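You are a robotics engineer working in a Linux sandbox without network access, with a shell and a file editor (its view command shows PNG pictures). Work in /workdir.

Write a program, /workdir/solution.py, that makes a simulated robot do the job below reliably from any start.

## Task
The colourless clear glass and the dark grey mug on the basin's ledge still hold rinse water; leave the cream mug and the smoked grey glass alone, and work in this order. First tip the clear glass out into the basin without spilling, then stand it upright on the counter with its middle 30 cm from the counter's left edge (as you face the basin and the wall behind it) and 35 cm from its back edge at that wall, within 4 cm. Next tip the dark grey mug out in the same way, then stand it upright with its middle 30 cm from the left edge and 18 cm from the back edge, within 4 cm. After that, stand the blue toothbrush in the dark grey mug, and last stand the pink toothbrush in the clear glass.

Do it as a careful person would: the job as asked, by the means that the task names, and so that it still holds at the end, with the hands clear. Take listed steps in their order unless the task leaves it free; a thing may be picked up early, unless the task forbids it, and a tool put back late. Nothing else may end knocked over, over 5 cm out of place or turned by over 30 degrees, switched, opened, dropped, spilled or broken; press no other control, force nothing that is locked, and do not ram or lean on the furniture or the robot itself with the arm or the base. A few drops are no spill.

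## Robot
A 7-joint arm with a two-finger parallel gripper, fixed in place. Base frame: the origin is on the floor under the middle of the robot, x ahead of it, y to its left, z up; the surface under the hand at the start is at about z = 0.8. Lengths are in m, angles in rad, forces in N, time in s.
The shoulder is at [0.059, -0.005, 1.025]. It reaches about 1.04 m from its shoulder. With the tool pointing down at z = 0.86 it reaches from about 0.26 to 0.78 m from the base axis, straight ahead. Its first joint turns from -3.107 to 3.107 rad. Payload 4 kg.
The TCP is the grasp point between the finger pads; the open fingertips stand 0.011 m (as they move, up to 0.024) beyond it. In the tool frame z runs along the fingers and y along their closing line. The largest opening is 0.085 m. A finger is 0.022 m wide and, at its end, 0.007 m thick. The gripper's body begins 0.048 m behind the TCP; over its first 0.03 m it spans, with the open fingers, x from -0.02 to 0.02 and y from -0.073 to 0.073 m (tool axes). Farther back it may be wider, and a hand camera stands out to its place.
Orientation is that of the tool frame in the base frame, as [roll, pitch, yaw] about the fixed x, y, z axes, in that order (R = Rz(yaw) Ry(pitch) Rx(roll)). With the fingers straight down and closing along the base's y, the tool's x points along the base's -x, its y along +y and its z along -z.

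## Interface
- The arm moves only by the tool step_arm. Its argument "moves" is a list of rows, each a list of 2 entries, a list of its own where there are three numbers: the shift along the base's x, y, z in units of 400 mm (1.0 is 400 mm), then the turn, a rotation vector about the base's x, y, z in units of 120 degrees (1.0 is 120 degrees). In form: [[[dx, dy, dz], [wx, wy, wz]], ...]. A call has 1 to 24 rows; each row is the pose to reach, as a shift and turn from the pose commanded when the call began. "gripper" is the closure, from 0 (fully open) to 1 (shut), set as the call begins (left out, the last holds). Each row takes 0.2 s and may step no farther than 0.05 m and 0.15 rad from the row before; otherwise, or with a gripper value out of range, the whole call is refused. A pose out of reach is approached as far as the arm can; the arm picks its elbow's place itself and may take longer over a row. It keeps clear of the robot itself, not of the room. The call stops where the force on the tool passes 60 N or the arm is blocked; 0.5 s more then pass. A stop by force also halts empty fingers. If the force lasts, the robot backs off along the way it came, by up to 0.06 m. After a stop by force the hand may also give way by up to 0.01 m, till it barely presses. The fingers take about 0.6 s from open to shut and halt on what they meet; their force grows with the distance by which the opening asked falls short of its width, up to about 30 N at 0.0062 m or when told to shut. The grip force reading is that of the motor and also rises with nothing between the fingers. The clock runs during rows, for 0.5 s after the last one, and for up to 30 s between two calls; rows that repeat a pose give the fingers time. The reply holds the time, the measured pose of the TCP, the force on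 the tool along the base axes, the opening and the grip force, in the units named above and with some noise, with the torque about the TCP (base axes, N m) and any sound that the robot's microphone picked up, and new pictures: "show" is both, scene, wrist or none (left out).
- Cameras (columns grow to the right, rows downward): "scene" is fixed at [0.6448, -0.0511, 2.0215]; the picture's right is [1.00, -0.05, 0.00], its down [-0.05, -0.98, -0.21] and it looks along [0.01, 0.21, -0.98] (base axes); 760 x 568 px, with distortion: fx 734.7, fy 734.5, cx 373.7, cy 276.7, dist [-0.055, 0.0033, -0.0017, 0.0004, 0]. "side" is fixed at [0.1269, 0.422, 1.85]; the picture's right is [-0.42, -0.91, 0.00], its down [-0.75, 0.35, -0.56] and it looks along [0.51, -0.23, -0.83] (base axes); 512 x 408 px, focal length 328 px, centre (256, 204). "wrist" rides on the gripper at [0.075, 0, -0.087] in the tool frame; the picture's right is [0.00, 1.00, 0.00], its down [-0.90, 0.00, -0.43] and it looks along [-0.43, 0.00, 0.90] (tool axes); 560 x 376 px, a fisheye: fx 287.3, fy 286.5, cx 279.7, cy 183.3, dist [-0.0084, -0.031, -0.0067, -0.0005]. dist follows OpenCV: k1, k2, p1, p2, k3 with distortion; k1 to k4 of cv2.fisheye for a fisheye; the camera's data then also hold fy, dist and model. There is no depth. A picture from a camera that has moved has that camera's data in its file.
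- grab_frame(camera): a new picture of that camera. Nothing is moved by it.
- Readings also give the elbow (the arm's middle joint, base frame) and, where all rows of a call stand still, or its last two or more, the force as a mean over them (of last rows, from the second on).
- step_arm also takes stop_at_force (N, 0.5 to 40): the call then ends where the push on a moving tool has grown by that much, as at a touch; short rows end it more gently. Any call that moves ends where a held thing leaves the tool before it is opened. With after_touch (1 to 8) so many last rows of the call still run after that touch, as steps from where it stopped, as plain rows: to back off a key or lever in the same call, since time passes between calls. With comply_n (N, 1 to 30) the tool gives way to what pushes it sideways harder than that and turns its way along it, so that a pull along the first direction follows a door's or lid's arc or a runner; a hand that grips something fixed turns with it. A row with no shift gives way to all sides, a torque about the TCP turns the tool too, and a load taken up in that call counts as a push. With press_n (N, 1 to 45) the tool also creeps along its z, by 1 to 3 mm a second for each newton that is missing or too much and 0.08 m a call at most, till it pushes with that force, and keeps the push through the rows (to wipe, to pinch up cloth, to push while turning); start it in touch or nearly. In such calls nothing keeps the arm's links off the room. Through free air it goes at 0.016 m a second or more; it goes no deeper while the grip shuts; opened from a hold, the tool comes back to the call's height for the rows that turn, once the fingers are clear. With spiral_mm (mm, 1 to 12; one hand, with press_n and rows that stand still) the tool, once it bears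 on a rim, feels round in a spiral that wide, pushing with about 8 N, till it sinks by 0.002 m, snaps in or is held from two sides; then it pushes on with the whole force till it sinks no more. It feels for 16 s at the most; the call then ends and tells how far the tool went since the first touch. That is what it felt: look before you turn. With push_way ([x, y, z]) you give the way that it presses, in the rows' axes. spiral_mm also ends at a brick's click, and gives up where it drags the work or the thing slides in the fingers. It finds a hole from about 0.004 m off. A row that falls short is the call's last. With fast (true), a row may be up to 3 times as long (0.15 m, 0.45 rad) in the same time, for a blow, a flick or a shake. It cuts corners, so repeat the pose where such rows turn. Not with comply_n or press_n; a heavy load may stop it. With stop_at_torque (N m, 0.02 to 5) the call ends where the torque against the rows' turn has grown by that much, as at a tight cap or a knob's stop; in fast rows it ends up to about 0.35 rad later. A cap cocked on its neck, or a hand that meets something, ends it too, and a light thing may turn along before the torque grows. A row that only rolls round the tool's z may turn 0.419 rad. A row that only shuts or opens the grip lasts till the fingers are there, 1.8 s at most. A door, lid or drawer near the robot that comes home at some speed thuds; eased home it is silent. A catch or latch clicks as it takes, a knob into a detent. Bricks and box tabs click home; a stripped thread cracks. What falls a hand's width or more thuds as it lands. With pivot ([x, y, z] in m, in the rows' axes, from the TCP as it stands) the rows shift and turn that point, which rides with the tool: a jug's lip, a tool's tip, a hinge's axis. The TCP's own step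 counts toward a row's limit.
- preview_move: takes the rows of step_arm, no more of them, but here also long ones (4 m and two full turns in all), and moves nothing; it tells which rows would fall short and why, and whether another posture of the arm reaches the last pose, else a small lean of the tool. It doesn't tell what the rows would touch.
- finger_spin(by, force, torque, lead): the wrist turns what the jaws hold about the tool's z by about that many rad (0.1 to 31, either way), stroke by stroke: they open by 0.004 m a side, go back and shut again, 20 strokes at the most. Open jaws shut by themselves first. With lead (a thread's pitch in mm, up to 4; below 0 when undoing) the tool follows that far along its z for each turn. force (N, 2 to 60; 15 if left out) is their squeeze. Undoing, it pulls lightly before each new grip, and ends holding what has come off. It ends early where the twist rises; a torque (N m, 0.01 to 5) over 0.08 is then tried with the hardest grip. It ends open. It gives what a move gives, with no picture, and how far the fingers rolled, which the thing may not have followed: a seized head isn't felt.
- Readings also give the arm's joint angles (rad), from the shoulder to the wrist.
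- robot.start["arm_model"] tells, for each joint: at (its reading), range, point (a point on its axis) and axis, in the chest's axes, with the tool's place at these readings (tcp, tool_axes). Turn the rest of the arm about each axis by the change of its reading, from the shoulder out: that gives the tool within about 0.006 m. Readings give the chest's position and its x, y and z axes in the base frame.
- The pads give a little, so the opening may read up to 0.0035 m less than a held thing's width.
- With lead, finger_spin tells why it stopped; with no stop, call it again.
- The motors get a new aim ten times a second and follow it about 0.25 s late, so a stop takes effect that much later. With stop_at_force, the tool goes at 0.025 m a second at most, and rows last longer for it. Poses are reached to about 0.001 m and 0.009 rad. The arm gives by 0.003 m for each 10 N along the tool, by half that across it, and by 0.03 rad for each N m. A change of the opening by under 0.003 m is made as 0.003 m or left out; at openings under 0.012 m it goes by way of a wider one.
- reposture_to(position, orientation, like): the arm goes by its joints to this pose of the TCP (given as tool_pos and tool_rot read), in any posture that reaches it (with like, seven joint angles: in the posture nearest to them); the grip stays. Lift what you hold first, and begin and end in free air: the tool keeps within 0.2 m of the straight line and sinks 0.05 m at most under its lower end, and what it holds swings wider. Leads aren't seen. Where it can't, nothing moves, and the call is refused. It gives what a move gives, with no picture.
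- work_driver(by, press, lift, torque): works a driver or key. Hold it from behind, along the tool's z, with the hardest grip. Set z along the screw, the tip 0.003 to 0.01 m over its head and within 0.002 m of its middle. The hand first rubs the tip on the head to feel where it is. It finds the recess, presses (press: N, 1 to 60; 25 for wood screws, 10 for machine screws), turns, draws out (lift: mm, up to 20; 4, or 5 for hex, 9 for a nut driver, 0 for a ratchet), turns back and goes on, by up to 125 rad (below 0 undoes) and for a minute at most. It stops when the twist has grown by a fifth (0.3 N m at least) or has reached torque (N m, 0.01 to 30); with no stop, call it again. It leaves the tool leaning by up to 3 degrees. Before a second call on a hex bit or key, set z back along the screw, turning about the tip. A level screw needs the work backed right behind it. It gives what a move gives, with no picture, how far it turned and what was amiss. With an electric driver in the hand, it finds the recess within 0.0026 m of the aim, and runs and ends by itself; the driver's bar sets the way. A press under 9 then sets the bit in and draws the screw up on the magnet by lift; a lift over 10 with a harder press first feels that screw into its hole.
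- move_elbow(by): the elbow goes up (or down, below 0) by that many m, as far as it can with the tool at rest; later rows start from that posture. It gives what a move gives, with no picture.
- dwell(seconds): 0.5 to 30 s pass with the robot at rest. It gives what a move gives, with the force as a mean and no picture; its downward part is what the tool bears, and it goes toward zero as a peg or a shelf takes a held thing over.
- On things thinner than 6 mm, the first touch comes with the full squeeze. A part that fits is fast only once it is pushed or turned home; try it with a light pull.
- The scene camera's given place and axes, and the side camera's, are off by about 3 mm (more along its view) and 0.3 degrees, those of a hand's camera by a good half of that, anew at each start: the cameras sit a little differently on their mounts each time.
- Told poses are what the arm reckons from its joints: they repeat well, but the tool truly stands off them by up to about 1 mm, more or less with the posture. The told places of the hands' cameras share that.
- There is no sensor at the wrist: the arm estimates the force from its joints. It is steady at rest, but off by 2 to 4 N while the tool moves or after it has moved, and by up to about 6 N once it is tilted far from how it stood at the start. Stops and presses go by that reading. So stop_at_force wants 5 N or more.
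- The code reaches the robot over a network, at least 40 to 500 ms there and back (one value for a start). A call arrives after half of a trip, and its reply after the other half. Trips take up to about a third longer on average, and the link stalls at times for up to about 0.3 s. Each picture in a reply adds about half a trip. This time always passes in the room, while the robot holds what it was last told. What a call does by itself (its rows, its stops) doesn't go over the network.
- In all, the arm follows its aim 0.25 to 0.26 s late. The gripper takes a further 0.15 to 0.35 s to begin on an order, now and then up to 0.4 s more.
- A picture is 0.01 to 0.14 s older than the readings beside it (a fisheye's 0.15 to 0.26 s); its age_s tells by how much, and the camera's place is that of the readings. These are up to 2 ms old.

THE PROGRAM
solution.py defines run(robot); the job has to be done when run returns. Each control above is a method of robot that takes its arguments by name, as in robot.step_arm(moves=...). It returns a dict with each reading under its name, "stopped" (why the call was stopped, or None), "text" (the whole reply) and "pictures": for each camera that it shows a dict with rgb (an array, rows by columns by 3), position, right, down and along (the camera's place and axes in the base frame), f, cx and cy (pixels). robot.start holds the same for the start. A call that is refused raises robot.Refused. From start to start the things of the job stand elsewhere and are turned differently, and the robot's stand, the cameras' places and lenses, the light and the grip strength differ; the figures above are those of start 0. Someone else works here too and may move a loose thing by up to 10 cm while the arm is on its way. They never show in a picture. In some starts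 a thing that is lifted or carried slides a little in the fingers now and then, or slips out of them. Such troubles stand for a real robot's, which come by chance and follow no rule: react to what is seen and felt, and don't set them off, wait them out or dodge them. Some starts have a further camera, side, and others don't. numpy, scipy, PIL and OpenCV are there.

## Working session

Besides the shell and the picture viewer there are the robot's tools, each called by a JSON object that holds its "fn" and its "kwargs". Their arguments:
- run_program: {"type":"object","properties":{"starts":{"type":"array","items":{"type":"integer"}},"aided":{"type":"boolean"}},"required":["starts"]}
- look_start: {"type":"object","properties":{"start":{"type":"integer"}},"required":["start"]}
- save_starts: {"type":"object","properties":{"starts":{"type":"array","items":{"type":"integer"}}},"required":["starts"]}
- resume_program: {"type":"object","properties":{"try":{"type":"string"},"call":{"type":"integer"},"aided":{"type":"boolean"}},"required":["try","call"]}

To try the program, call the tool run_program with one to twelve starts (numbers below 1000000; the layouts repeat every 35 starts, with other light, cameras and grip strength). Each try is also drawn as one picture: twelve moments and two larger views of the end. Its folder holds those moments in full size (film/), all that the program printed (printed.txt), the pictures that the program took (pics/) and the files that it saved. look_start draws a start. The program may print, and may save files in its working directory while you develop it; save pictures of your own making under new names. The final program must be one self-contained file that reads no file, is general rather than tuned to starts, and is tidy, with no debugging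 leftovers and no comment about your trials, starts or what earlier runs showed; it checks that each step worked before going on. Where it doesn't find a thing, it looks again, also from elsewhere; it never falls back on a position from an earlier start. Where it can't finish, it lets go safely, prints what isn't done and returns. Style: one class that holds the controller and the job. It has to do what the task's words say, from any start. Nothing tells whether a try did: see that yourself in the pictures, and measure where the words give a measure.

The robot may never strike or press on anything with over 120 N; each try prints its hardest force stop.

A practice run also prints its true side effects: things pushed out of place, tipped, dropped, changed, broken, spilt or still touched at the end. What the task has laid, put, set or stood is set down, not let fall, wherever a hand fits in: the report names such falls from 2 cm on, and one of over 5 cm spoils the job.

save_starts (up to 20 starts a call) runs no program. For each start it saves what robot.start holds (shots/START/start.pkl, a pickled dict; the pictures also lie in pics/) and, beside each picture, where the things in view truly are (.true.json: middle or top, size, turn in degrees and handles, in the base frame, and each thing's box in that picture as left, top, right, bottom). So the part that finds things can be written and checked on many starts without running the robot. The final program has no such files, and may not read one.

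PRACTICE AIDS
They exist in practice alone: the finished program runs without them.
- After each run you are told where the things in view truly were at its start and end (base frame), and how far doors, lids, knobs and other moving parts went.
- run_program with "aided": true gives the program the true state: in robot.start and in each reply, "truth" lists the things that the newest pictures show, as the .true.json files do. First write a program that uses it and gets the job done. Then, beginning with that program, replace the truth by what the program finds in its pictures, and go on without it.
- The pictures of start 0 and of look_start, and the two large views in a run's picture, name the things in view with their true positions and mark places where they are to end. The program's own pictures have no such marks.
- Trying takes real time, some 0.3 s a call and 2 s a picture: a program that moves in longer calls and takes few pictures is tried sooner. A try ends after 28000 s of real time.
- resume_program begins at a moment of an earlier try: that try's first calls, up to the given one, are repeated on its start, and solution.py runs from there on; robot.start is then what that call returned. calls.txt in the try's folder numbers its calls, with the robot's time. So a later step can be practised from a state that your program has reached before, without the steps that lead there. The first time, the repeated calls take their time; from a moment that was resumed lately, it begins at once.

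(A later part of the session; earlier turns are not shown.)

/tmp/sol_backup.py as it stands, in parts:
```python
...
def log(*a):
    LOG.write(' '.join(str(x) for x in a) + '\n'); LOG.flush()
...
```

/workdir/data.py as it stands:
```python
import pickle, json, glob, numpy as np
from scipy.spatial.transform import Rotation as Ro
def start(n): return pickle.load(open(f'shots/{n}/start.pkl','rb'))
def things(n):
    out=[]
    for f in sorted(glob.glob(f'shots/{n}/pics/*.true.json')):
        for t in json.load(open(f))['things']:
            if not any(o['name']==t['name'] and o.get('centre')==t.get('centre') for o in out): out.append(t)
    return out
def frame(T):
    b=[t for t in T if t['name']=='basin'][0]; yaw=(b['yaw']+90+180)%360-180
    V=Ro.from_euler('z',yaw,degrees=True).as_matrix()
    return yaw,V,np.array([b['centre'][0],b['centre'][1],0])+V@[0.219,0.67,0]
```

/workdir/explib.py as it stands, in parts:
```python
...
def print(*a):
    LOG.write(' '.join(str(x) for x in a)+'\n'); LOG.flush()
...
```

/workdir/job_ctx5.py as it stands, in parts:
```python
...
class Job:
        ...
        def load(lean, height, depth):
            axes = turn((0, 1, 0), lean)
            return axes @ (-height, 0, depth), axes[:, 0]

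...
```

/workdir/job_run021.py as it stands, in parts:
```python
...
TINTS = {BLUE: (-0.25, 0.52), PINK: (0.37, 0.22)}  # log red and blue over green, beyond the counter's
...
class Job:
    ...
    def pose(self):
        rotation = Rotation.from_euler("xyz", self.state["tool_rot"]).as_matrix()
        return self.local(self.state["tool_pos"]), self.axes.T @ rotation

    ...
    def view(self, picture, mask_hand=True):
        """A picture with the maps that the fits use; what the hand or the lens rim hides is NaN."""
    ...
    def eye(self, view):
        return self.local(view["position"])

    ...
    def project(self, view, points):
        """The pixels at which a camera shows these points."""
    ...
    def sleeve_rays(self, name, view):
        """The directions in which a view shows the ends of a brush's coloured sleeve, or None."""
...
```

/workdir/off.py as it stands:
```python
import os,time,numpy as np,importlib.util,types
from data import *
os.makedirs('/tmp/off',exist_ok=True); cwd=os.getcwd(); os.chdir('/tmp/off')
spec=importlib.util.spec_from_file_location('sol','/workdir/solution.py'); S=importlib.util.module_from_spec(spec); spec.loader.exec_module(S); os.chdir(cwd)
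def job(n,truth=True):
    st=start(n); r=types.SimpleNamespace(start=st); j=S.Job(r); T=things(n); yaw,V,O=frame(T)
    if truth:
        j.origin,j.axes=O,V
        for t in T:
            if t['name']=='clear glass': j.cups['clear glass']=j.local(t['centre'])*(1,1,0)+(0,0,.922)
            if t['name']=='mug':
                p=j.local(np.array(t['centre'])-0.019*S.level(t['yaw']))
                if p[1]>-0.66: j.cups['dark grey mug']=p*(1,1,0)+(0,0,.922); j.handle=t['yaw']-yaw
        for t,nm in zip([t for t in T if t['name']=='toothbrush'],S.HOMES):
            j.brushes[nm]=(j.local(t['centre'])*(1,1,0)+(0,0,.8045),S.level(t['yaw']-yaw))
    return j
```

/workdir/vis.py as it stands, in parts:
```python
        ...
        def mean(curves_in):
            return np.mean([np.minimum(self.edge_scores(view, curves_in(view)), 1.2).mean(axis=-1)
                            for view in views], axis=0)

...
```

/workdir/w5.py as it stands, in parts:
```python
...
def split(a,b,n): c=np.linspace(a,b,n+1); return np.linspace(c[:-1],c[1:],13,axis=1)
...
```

View /workdir/v/b.png

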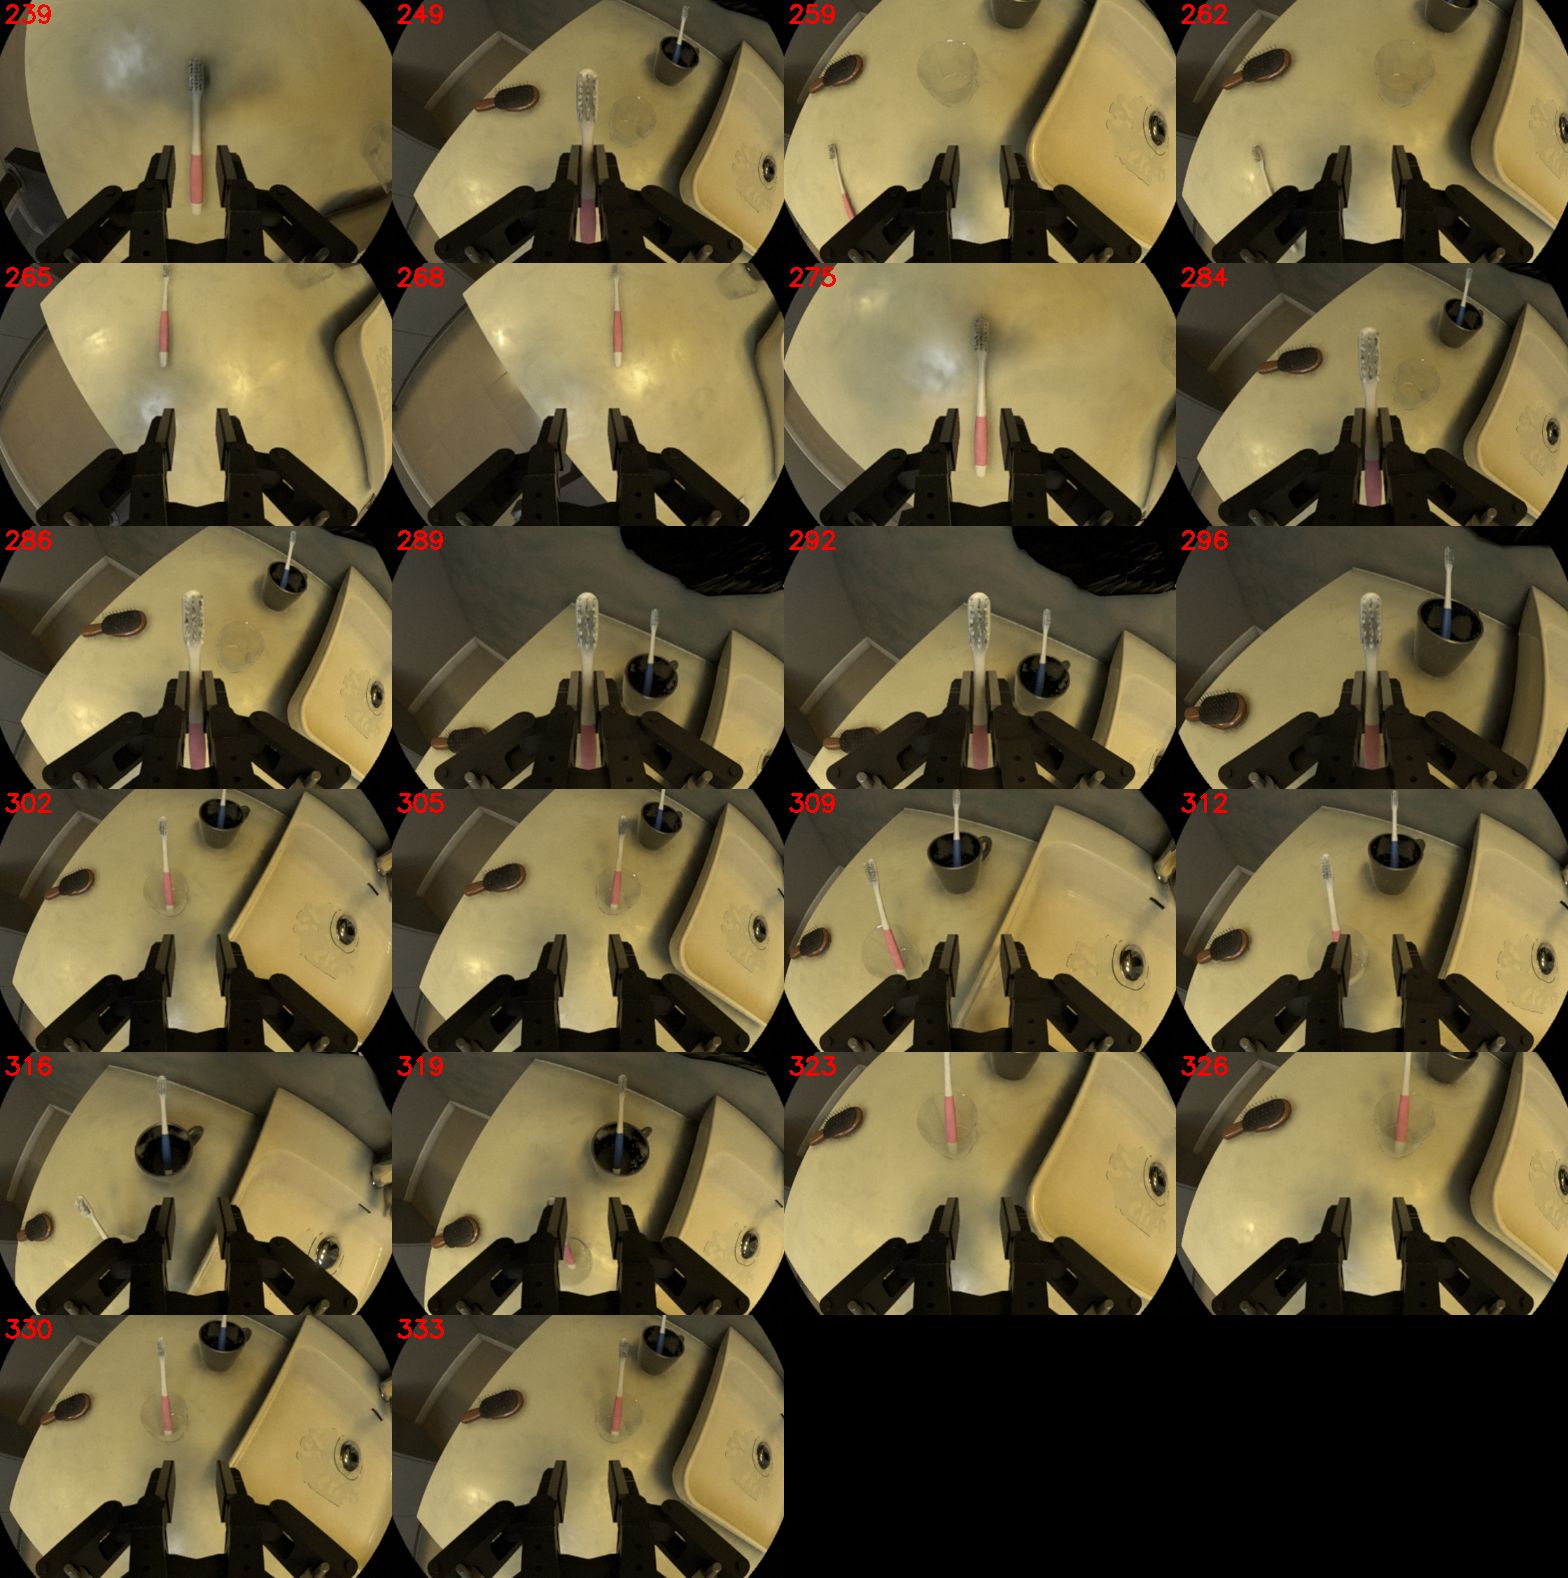

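View /workdir/v/c.png

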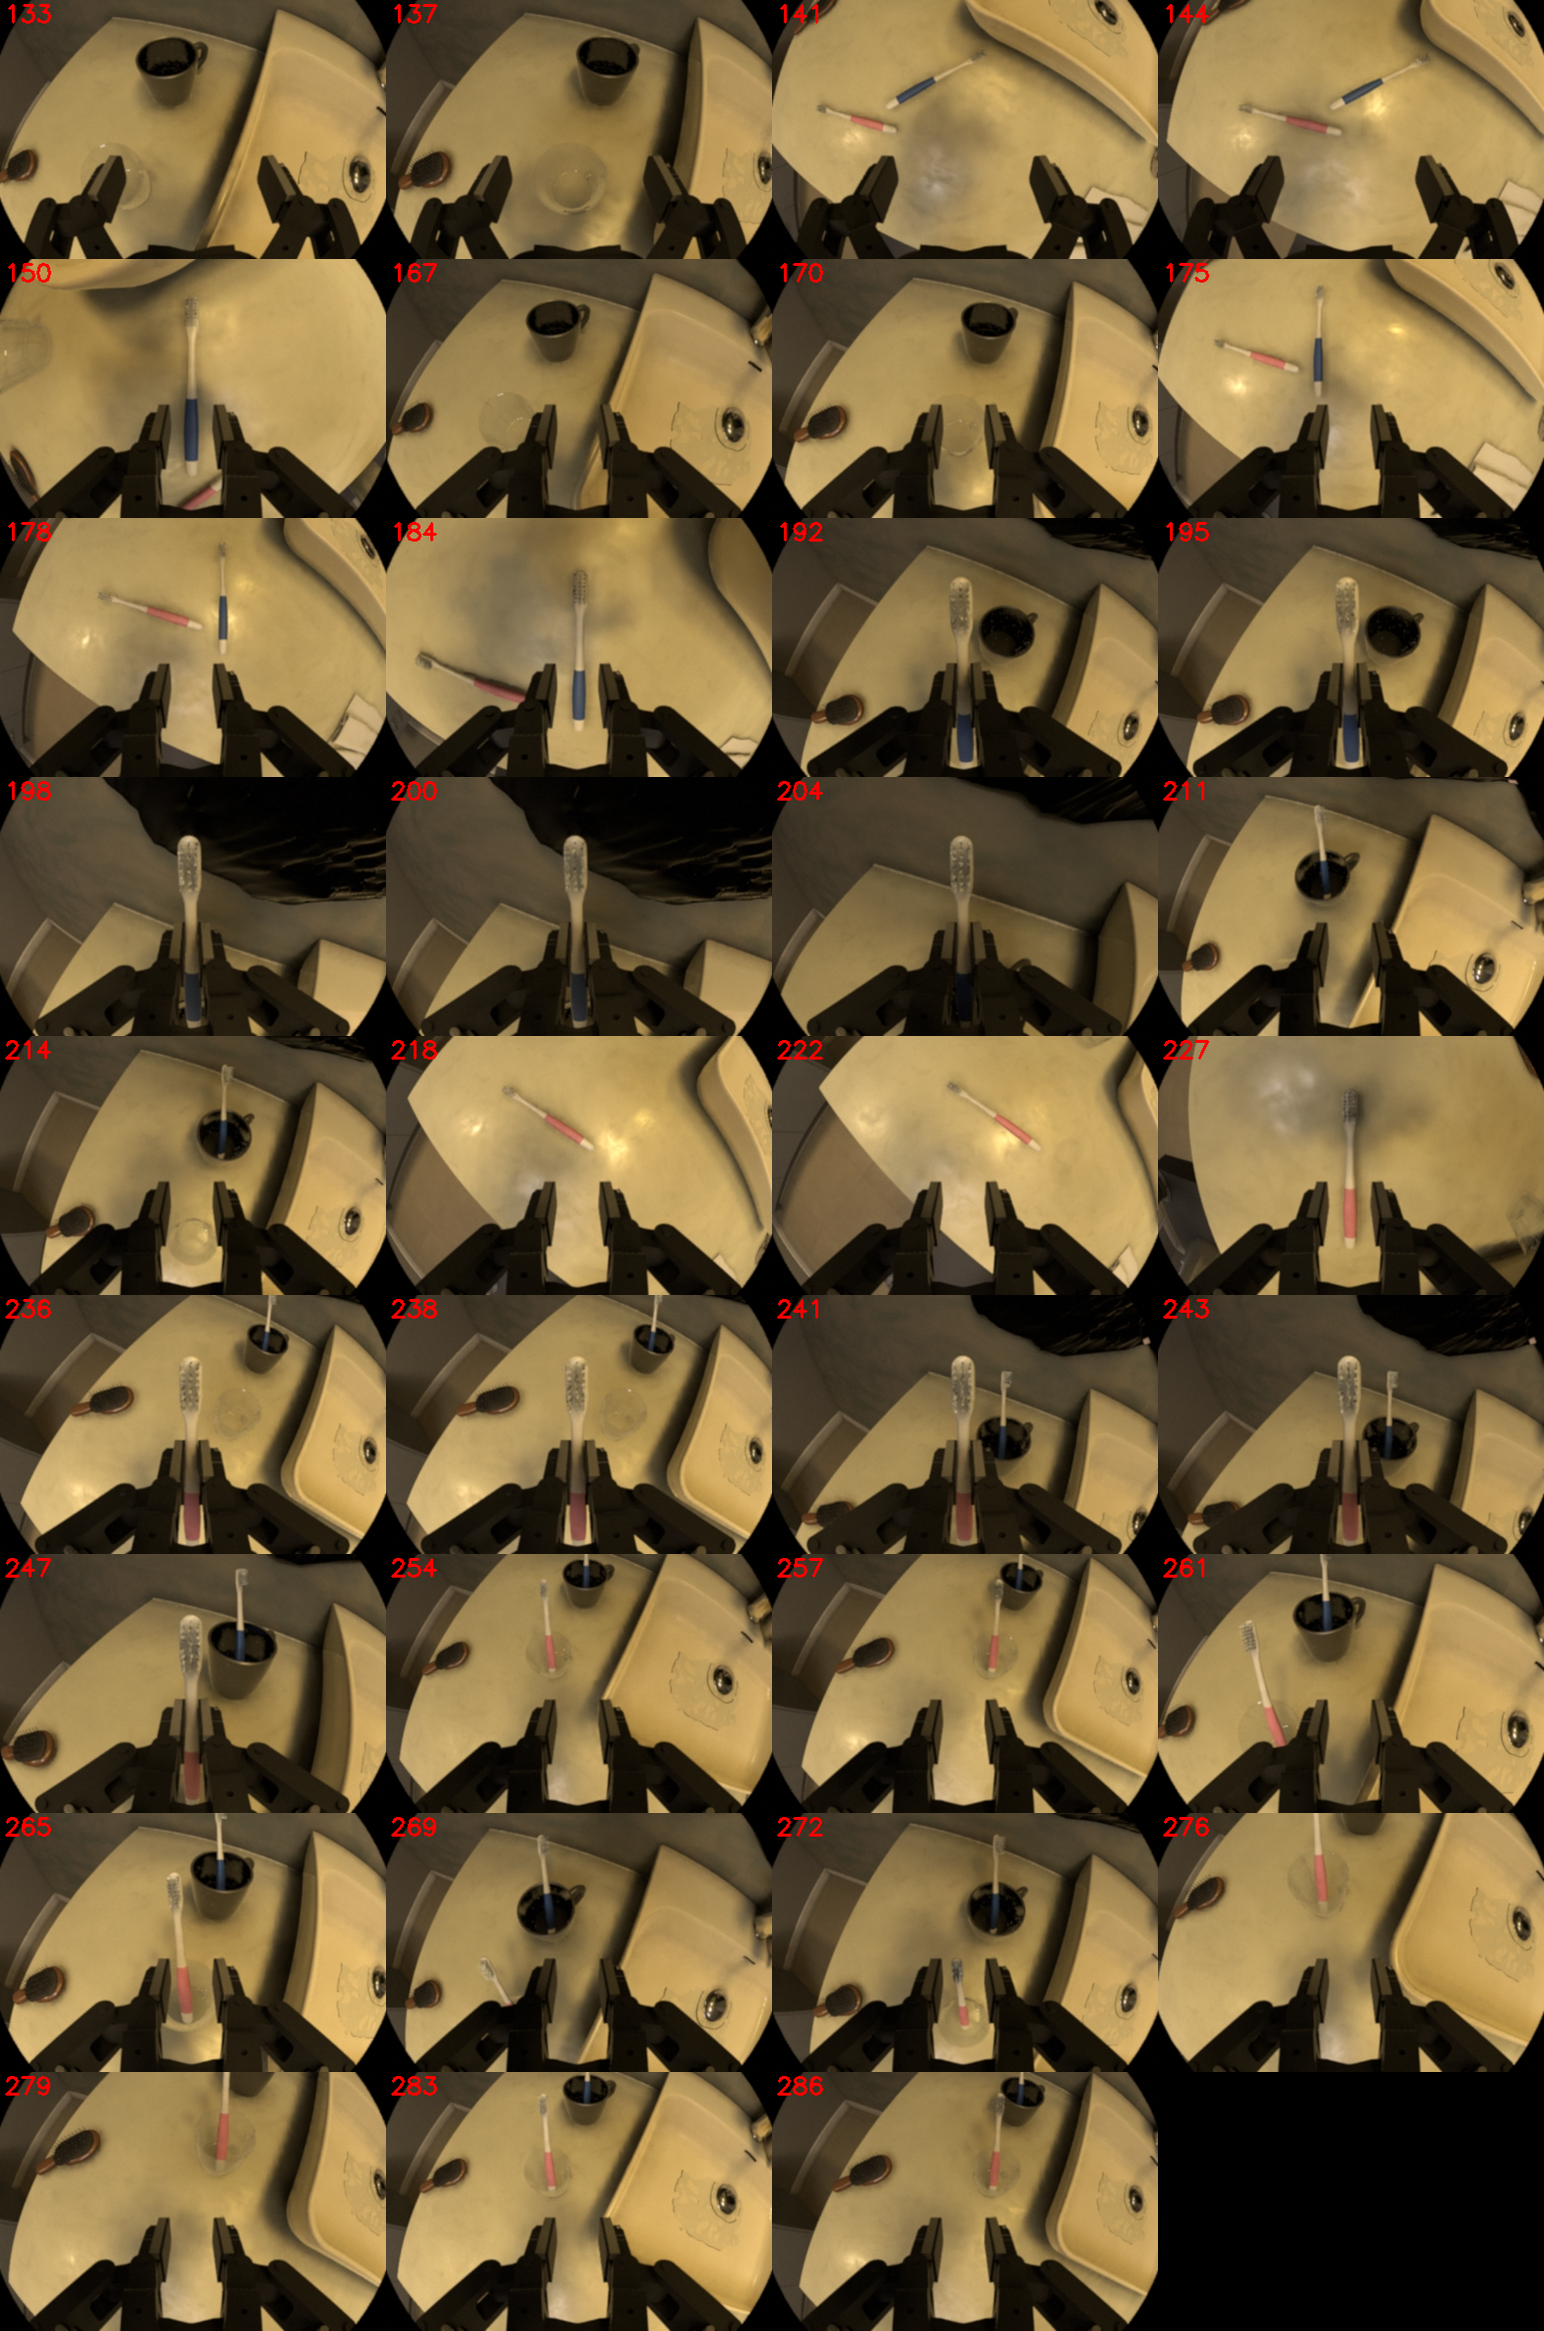

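```bash
cd /workdir && cat ds.py; cat dev.py; cat mk.sh; cat mkres.py; cat runs/021_start931399/pics/249_wrist.json
```

```text
# dataset of pictures with truth: items(glob) yields (job, view, meta)
from off import *
import cv2, cam, glob, pickle, re
np.set_printoptions(precision=4,suppress=True,linewidth=220)
UP=S.UP; level=S.level; turn=S.turn; unit=S.unit
def metas(d):
    out=[]
    with open(d+'/meta.pkl','rb') as f:
        while True:
            try: out.append(pickle.load(f))
            except EOFError: return out
def items(pattern, want=lambda m:True):
    for d in sorted(glob.glob(pattern)):
        n=int(d.split('start')[1]); j=job(n%35); O,V=j.origin,j.axes; j.cups={}; j.brushes={}
        files=[f for f in sorted(glob.glob(d+'/pics/*.png')) if not f.split('/')[-1].startswith('000')]
        M=metas(d); assert len(M)==len(files),(d,len(M),len(files))
        for i,(m,f) in enumerate(zip(M,files)):
            m['i']=i; m['file']=f; m['start']=n; m['tag']='%s:%s'%(d[5:],f.split('/')[-1][:3]); m['who']='/'.join(m['who'])
            if not want(m): continue
            p=cam.load(f); assert np.allclose(p['position'],m['pos'],atol=2e-4)
            j.origin,j.axes=O,V; j.state=m['state']; j.held=m['held']; j.load=m['load']; j.cups={}; j.brushes={}
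            m['cup']={}; m['brush']=[]
            for t in m['truth']:
                c=np.array(t.get('centre',[0,0,0]))
                if t['name'] in('clear glass','smoked glass'): m['cup'][t['name']]=j.local([c[0],c[1],t['foot_top_z'][0]])
                if t['name']=='mug':
                    dark=t['size'][0]<0.129; c=c-0.019*level(t['yaw']); q=j.local([c[0],c[1],t['foot_top_z'][0]])
                    m['cup'][S.MUG if dark else 'cream']=q
                    if dark: m['handle']=(t['yaw']-np.degrees(np.arctan2(V[1,0],V[0,0]))+180)%360-180
                if t['name']=='toothbrush': m['brush'].append((j.local(c),j.local(t['handles'][0]),t['yaw']-np.degrees(np.arctan2(V[1,0],V[0,0])),t['tilt']))
            yield j,j.view(p),m
def show(view,j=None,curves=(),gamma=.7):
    im=(255*(view['rgb'][...,::-1]/255.)**gamma).astype(np.uint8); im[np.isnan(view['logs'][...,0])]//=np.array([1,2,2],np.uint8)
    for c in curves:
        for p in j.project(view,c).reshape(-1,2):
            if 0<=p[0]<im.shape[1]-1 and 0<=p[1]<im.shape[0]-1: im[int(round(p[1])),int(round(p[0]))]=(0,0,255)
    return im
def runs(pattern):
    "yield (job, [(raw picture, meta)]) with the wrist camera calibrated"
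    for d in sorted(glob.glob(pattern)):
        L=[(j,m) for j,v,m in items(d)]; j=L[0][0]; M=[m for _,m in L]
        m=[m for m in M if m['camera']=='wrist'][0]; j.state=m['state']; j.calibrate_wrist(j.view(cam.load(m["file"]),False))
        L=j.view(cam.load(m['file']))['logs']; j.counter_colour=np.median(L[L[...,1]>np.nanpercentile(L[...,1],60)],axis=0)
        yield j,M
def vw(j,m,**k):
    j.state=m['state']; j.held=m['held']; j.load=m['load']; return j.view(cam.load(m['file']),**k)


# ===================== practice harness =====================
np.set_printoptions(precision=4, suppress=True, linewidth=220)
LOG = open('log.txt', 'w')
def log(*a):
    LOG.write(' '.join(str(x) for x in a) + '\n'); LOG.flush()
import sys, traceback, time, pickle
META = open('meta.pkl', 'wb')
class Spy:
    def __init__(s, r): s.r = r; s.start = r.start; s.Refused = r.Refused; s.truth = r.start.get('truth', []); s.n = 0; s.job = None
    def __getattr__(s, name):
        def f(**k):
            s.n += 1
            who = [fr.name for fr in traceback.extract_stack()[:-1] if fr.name not in ('command', 'follow', 'hop', '<genexpr>', 'f', 'run', 'work', '<module>', '_run_code', '_run_module_as_main', 'settle_brush', 'attempt', 'look', 'swing', '<listcomp>')][-3:]
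            try: r = getattr(s.r, name)(**k)
            except s.Refused as e:
                log(s.n, who, name, 'REFUSED', str(e)[:150]); raise
            if name == 'grab_frame':
                s.truth = r.get('truth', []); log(s.n, '/'.join(who), 'pic', k['camera'])
                pickle.dump(dict(n=s.n, who=who, camera=k['camera'], pos=r['pictures'][k['camera']]['position'], truth=s.truth, state={a: s.job.state[a] for a in ('tool_pos', 'tool_rot', 'grip_width', 'joint angles')}, held=s.job.held, load=s.job.load, origin=s.job.origin, axes=s.job.axes, cups=dict(s.job.cups), brushes=dict(s.job.brushes)), META); META.flush()
                return r
            if name == 'dwell' and k['seconds'] == 0.5: return r
            extra = [x[:90] for x in r['text'].split('\n') if not x.startswith(('time_s', 'tool_', 'wrist_f', 'ft_t', 'grip_w', 'grasp_f', 'joint', 'elbow', 'chest', 'mean'))]
            log(s.n, '/'.join(who), 't%.0f' % r['time_s'], np.round(s.job.local(r['tool_pos']), 3), 'F', np.round(r['wrist_force']).astype(int), 'w%.1f' % (1000 * r['grip_width']), 'q', np.round(r['joint angles'], 1), 'ez%.2f' % r['elbow'][2], extra or '')
            return r
        return f
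class Aided(Job):
    def true_frame(self):
        b = [t for t in self.robot.start['truth'] if t['name'] == 'basin'][0]
        self.yaw = b['yaw'] + 90; V = turn(UP, self.yaw)
        return np.array([b['centre'][0], b['centre'][1], 0]) + V @ [0.219, 0.67, 0], V
    def true_cup(self, name):
        c = []
        for t in self.robot.truth:
            p = np.array(t.get('centre', [0, 0, 0]))
            if t['name'] == 'clear glass' == name: c.append(self.local([p[0], p[1], t['foot_top_z'][0]]))
            if t['name'] == 'mug' and name != 'clear glass' and t['size'][0] < 0.129:
                p = p - 0.019 * level(t['yaw']); p = self.local([p[0], p[1], t['foot_top_z'][0]])
                if p[1] > -0.66: c.append(p); self.true_handle = (t['yaw'] - self.yaw + 180) % 360 - 180
        return c[0] if c else None
    def true_brush(self, name):
        B = [t for t in self.robot.truth if t['name'] == 'toothbrush']
        out = []
        for t in B:
            m = self.local(t['centre']); h = self.local(t['handles'][0]); d = unit(m - h); self.raw = (m, h)
            if t['tilt'] < 3: d = level(t['yaw'] - self.yaw); m = m * (1, 1, 0) + 0.8045 * UP
            out.append((m, d))
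        if len(out) == 2: return out[name != 'blue toothbrush']
        if len(out) == 1:
            o = [n for n in HOMES if n != name][0]
            if o in self.brushes and np.linalg.norm(self.brushes[o][0] - out[0][0]) < 0.03: return None
            return out[0]
class Real(Aided):
    "the real program; logs what it sees beside the truth (if there is one)"
    def truly(self, f):
        if not self.robot.start.get('truth'): return None
        keep = self.origin, self.axes
        try: return f()
        finally: self.origin, self.axes = keep
    def locate_vanity(self):
        super().locate_vanity()
        if self.robot.start.get('truth'):
            O, V = self.true_frame(); c = np.array([-.3, -.45, 0])
            log('   VANITY err', ((self.origin + self.axes @ c - O - V @ c) @ V * 1000)[:2].round(1), 'deg %.2f' % np.degrees(np.arctan2(*(V.T @ self.axes)[1::-1, 0])), 'cam', (self.camera_offset * 1000).round(1))
    def cup_fits(self, name, views, near, within):
        f = super().cup_fits(name, views, near, within); who = sys._getframe(1).f_code.co_name
        if who == 'is_clear_glass': self.rival = max([sc for _, sc in f], default=0)
        else: self.fits = sorted(f, key=lambda x: -x[1])[:3]
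        if who == 'cup_has_moved': log('   MOVED?', ' '.join('%.2f@%.0f' % (sc, 1000 * np.linalg.norm(p - near)) for p, sc in self.fits))
        return f
    def see_cup(self, name, views, near, within=0.12):
        self.fits = []; self.rival = 0; r = super().see_cup(name, views, near, within)
        t = self.true_cup(name) if self.robot.truth else None
        e = lambda p: '?' if t is None else '%.0f' % (1000 * np.linalg.norm((p - t)[:2]))
        log('   CUP', name.split()[-1], sys._getframe(1).f_code.co_name, len(views), 'NONE' if r is None else '%s err %s' % (r.round(3), e(r)), '| fits', ' '.join('%.2f@%s' % (sc, e(p)) for p, sc in self.fits), 'rival %.2f' % self.rival if self.rival else '')
        return r
    def see_handle(self, views):
        super().see_handle(views); log('   HANDLE', self.handle, getattr(self, 'true_handle', None))
    def brush_score(self, *a):
        sc = super().brush_score(*a); self.sc.append(round(float(sc), 2)); return sc
    def nearest_brush(self, p):
        B = [t for t in self.robot.truth if t['name'] == 'toothbrush']
        if not B: return None
        t = min(B, key=lambda t: np.linalg.norm(self.local(t['centre']) - p)); m, h = self.local(t['centre']), self.local(t['handles'][0])
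        return m, unit(m - h), t['tilt']
    def see_brush(self, name, views):
        self.sc = []; r = super().see_brush(name, views); o = 'NONE'
        if r:
            m, d = self.brushes[name]; o = '%s %s' % (m.round(3), d.round(2)); t = self.nearest_brush(m)
            if t: o += ' err %s dir %s tilt %s' % ((1000 * (m - t[0])).round(), (d - t[1]).round(2), t[2])
        log('   BRUSH', name.split()[0], len(views), o, self.sc); return r
    def look(self, *a, **k):
        v = super().look(*a, **k)
        if self.held in HOMES and self.robot.truth:
            p, R = self.pose(); t = self.nearest_brush(p)
            if t: log('   HELD', (1000 * ((t[0] - p) @ R - self.load[0])).round(), (t[1] @ R - self.load[1]).round(2))
        return v
    def true_load(self):
        p, R = self.pose()
        for t in self.robot.truth:
            c = self.local(t['centre']) if 'centre' in t else None
            if t['name'] == ('mug' if self.held == MUG else 'clear glass') and np.linalg.norm(c - p) < 0.08:
                return 'true centre %s tilt %s' % (((c - p) * 1000).round(), t['tilt'])
    def see_held_cup(self):
        super().see_held_cup(); p, R = self.pose()
        if self.held != MUG: return
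        log('   LOAD', self.held.split()[-1], 'lean %.0f' % np.degrees(np.arccos((R @ self.load[1])[2])), self.true_load())
    def brush_has_slid(self):
        r = super().brush_has_slid()
        if r: log('   SLID')
        return r
    def is_clear(self, poses):
        r = super().is_clear(poses); self.tries += 1; self.room = self.clearance(poses, self.opening(), counter=True); return r
    def swing(self, pose, for_cup=False):
        self.tries = 0; r = super().swing(pose, for_cup)
        if not r or self.tries > 3: log('   SWING', r, self.tries, sys._getframe(1).f_code.co_name, pose[0].round(3), (1000 * self.room[::4]).round().astype(int))
        return r
    def let_go(self):
        if sys.exc_info()[0]: log('   TROUBLE', traceback.format_exc()[-500:])
        super().let_go()
def run(robot):
    spy = Spy(robot); job = spy.job = MODE(spy)
    try: job.work()
    except Exception: log(traceback.format_exc()); print(traceback.format_exc()[-400:])
    log('cpu', time.process_time())
#!/bin/bash
# mk.sh [MODE] : job.py (+ dev harness) -> solution.py
cd /workdir; cp job.py solution.py
if [ -n "$1" ]; then cat dev.py >> solution.py; echo "MODE = $1" >> solution.py; fi
# mkres.py RUN BODYFILE : solution.py that resumes with the Job state of RUN (frame, calibration) and runs BODYFILE's exp(j)
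import sys,pickle,subprocess
subprocess.run(['./mk.sh','Real'])
from ds import *
d=sys.argv[1]; n=int(d.split('start')[1])
j,M=next(runs(d)); st=start(n%35); m=M[6]
T=[t for t in things(n%35) if t['name']=='basin']
s=open('solution.py').read()+'''
def run(robot):
    A=np.array; robot.start['arm_model']=%r; robot.start['truth']=%r+[t for t in robot.start.get('truth',[]) if t['name']!='basin']
    spy=Spy(robot); j=spy.job=MODE(spy); j.origin,j.axes=A(%r),A(%r); j.camera_offset=A(%r); j.counter_colour=A(%r); j.true_frame()
    j.spots={k:v['goal'] for k,v in CUPS.items()}
    try: exp(j)
    except Exception: log(traceback.format_exc()); print(traceback.format_exc()[-400:])
'''%(st['arm_model'],T,m['origin'].tolist(),m['axes'].tolist(),j.camera_offset.tolist(),j.counter_colour.tolist())
open('solution.py','w').write(s+open(sys.argv[2]).read())
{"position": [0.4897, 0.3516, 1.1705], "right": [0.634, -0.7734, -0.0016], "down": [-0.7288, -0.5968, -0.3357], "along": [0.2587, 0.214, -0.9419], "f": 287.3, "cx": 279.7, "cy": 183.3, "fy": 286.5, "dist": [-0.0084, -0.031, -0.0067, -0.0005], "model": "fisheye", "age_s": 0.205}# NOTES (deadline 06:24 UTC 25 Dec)
```

```bash
cd /workdir && cat off.py && cat > w45.py <<'E'
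# held-brush pictures of all runs: does sleeve_rays find the sleeve, and how far off is its tint?
from ds import *
import json,sys
from scipy.spatial.transform import Rotation
j=job(0); j.origin,j.axes=np.zeros(3),np.eye(3)
CAM=np.array([[0,1,0],[-.9,0,-.43],[-.43,0,.9]]); CAM=CAM/np.linalg.norm(CAM,axis=1,keepdims=True)
def setpose(p,w):
    A=np.array([p[k] for k in('right','down','along')]); R=A.T@CAM
    j.state=dict(tool_pos=p['position']-R@S.WRIST_CAMERA,tool_rot=Rotation.from_matrix(R).as_euler('xyz'),grip_width=w); return j.pose()
out=[]
for d in sorted(glob.glob(sys.argv[1])):
    F=sorted(glob.glob(d+'/pics/*_wrist.png'))[1:]
    p=cam.load(F[1]); setpose(p,.085); j.held=None; L=j.view(p)['logs']; j.counter_colour=np.median(L[L[...,1]>np.nanpercentile(L[...,1],60)],axis=0)
    row=[]
    for f in F[10:]:
        p=cam.load(f); im=p['rgb'].astype(float).mean(axis=2)
        # shut fingers: dark at both sides close to the middle, rows 225..260
        if not (im[235:262,258:266].mean()<45 and im[235:262,296:304].mean()<45 and im[150:200,276:284].mean()>40): continue
        pos,R=setpose(p,.01); v=j.view(p,False)
        c=np.nanmedian(v['logs'][305:335,277:284].reshape(-1,3),axis=0)-j.counter_colour; r,g,b=c
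        name=S.BLUE if r<g else S.PINK
        t=np.array(S.TINTS[name])*(1.5,1); off=np.hypot(1.5*(r-g)-t[0],b-g-t[1])/np.linalg.norm(t)
        rays=j.sleeve_rays(name,v)
        px=None if rays is None else j.project(v,j.eye(v)+rays)[:,1].round()
        out.append((d,f,name,r-g,b-g,g,off,px,pos[2]))
        row.append('%s %s(%.2f,%.2f,%.1f)o%.2f %s'%(f.split('/')[-1][:3],name[0],r-g,b-g,g,off,'NONE' if px is None else int(px.min())))
    print(d[5:],' | '.join(row))
pickle.dump(out,open('held.pkl','wb'))
E
python w45.py 'runs/021_*'
```

```text
import os,time,numpy as np,importlib.util,types
from data import *
os.makedirs('/tmp/off',exist_ok=True); cwd=os.getcwd(); os.chdir('/tmp/off')
spec=importlib.util.spec_from_file_location('sol','/workdir/solution.py'); S=importlib.util.module_from_spec(spec); spec.loader.exec_module(S); os.chdir(cwd)
def job(n,truth=True):
    st=start(n); r=types.SimpleNamespace(start=st); j=S.Job(r); T=things(n); yaw,V,O=frame(T)
    if truth:
        j.origin,j.axes=O,V
        for t in T:
            if t['name']=='clear glass': j.cups['clear glass']=j.local(t['centre'])*(1,1,0)+(0,0,.922)
            if t['name']=='mug':
                p=j.local(np.array(t['centre'])-0.019*S.level(t['yaw']))
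                if p[1]>-0.66: j.cups['dark grey mug']=p*(1,1,0)+(0,0,.922); j.handle=t['yaw']-yaw
        for t,nm in zip([t for t in T if t['name']=='toothbrush'],S.HOMES):
            j.brushes[nm]=(j.local(t['centre'])*(1,1,0)+(0,0,.8045),S.level(t['yaw']-yaw))
    return j
021_start191532 
021_start210926 
021_start319506 
021_start431009 
021_start493925 127 b(-0.00,0.02,-1.3)o0.97 NONE
021_start607446 
021_start752424 161 b(-0.28,0.66,-0.9)o0.23 277 | 163 b(-0.29,0.65,-1.0)o0.23 277 | 166 b(-0.17,0.46,-1.2)o0.20 279 | 173 b(-0.16,0.51,-2.1)o0.21 278
021_start759660 
021_start764640 
021_start794999 
021_start796476 
021_start931399 205 b(-0.30,0.69,-0.9)o0.30 273
```

```bash
cd /workdir && python - <<'E'
import re
s=open('w45.py').read()
s=s.replace("        if not (im[235:262,258:266].mean()<45 and im[235:262,296:304].mean()<45 and im[150:200,276:284].mean()>40): continue\n",
"        if np.corrcoef(np.log(im[200:,120:440]+12).ravel(),T0)[0,1]<np.corrcoef(np.log(im[200:,120:440]+12).ravel(),T1)[0,1] or np.median(im[245:285,255:263])>.3*np.percentile(im,90) or np.median(im[245:285,298:306])>.3*np.percentile(im,90): continue\n")
s=s.replace("out=[]\n","out=[]\nT0,T1=[np.log(cam.load('runs/021_start931399/pics/%d_wrist.png'%n)['rgb'].mean(axis=2)[200:,120:440]+12).ravel() for n in (249,259)]\n",1)
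open('w45.py','w').write(s)
E
python w45.py 'runs/021_*'
```

```text
021_start191532 192 b(-0.29,0.65,-1.0)o0.23 285 | 195 b(-0.28,0.67,-0.9)o0.24 285
021_start210926 
021_start319506 161 b(-0.31,0.68,-1.0)o0.29 288 | 163 b(-0.31,0.67,-1.0)o0.27 288
021_start431009 162 b(-0.27,0.61,-1.1)o0.15 284 | 164 b(-0.28,0.61,-1.1)o0.15 284 | 167 b(-0.18,0.47,-1.4)o0.19 286 | 169 b(-0.19,0.46,-1.3)o0.18 286 | 174 b(-0.21,0.54,-2.1)o0.09 283 | 205 p(0.30,0.34,-0.9)o0.28 293 | 207 p(0.30,0.34,-0.9)o0.28 285 | 211 p(0.34,0.18,-0.9)o0.10 285 | 213 p(0.34,0.18,-1.0)o0.10 285 | 217 p(0.33,0.17,-1.0)o0.12 285
021_start493925 172 b(-0.27,0.64,-1.1)o0.19 282 | 174 b(-0.28,0.64,-1.1)o0.20 282 | 177 b(-0.19,0.48,-1.3)o0.15 284 | 184 b(-0.19,0.53,-2.2)o0.15 283 | 216 p(0.30,0.36,-0.9)o0.31 284 | 218 p(0.29,0.36,-0.9)o0.30 284 | 221 p(0.32,0.20,-1.0)o0.12 284 | 223 p(0.32,0.21,-0.9)o0.13 284 | 227 p(0.32,0.19,-1.0)o0.14 284
021_start607446 160 b(-0.31,0.68,-0.8)o0.29 273 | 162 b(-0.31,0.68,-0.9)o0.28 272 | 166 b(-0.20,0.52,-1.2)o0.11 283 | 168 b(-0.20,0.53,-1.2)o0.11 283 | 172 b(-0.23,0.61,-2.1)o0.15 281 | 206 p(0.28,0.38,-0.5)o0.36 283 | 208 p(0.28,0.39,-0.6)o0.37 283 | 211 p(0.31,0.26,-0.9)o0.17 282 | 213 p(0.30,0.25,-0.9)o0.18 282 | 218 p(0.32,0.19,-0.8)o0.12 282
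021_start752424 161 b(-0.28,0.66,-0.9)o0.23 277 | 163 b(-0.29,0.65,-1.0)o0.23 277 | 166 b(-0.17,0.46,-1.2)o0.20 279 | 168 b(-0.18,0.46,-1.2)o0.19 279 | 173 b(-0.16,0.51,-2.1)o0.21 278 | 204 p(0.29,0.36,-0.7)o0.30 281 | 206 p(0.29,0.36,-0.8)o0.31 281 | 210 p(0.31,0.22,-0.9)o0.14 280 | 212 p(0.31,0.22,-0.9)o0.15 280 | 216 p(0.32,0.18,-0.8)o0.14 280
021_start759660 165 b(-0.30,0.66,-1.1)o0.25 280 | 167 b(-0.29,0.65,-1.1)o0.23 280 | 170 b(-0.20,0.50,-1.3)o0.11 282 | 172 b(-0.20,0.49,-1.4)o0.13 282 | 177 b(-0.19,0.54,-2.2)o0.13 279 | 208 p(0.27,0.37,-0.9)o0.36 283 | 210 p(0.27,0.37,-0.9)o0.36 283 | 214 p(0.31,0.21,-1.0)o0.14 283 | 216 p(0.32,0.22,-0.9)o0.13 283 | 220 p(0.31,0.18,-1.0)o0.16 283
021_start764640 169 b(-0.28,0.63,-1.1)o0.18 283 | 181 b(-0.17,0.60,-2.3)o0.23 281
021_start794999 160 b(-0.28,0.65,-0.9)o0.22 282 | 162 b(-0.28,0.65,-1.0)o0.21 280 | 165 b(-0.17,0.45,-1.3)o0.21 287 | 167 b(-0.17,0.46,-1.3)o0.20 287 | 172 b(-0.21,0.55,-2.0)o0.11 286 | 206 p(0.29,0.38,-0.8)o0.34 286 | 208 p(0.29,0.38,-0.8)o0.34 285 | 211 p(0.34,0.20,-0.9)o0.08 285 | 213 p(0.34,0.20,-0.8)o0.09 285 | 217 p(0.34,0.19,-0.9)o0.10 285
021_start796476 
021_start931399 205 b(-0.30,0.69,-0.9)o0.30 273 | 207 b(-0.30,0.69,-0.8)o0.30 272 | 210 b(-0.20,0.55,-1.1)o0.12 285 | 212 b(-0.21,0.55,-1.1)o0.11 285 | 217 b(-0.27,0.65,-1.8)o0.21 285 | 249 p(0.28,0.40,-0.7)o0.38 NONE | 284 p(0.29,0.40,-0.7)o0.36 284 | 286 p(0.29,0.40,-0.6)o0.37 284 | 289 p(0.29,0.28,-0.8)o0.23 285 | 292 p(0.30,0.28,-0.7)o0.20 285 | 296 p(0.31,0.24,-0.8)o0.16 285
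```

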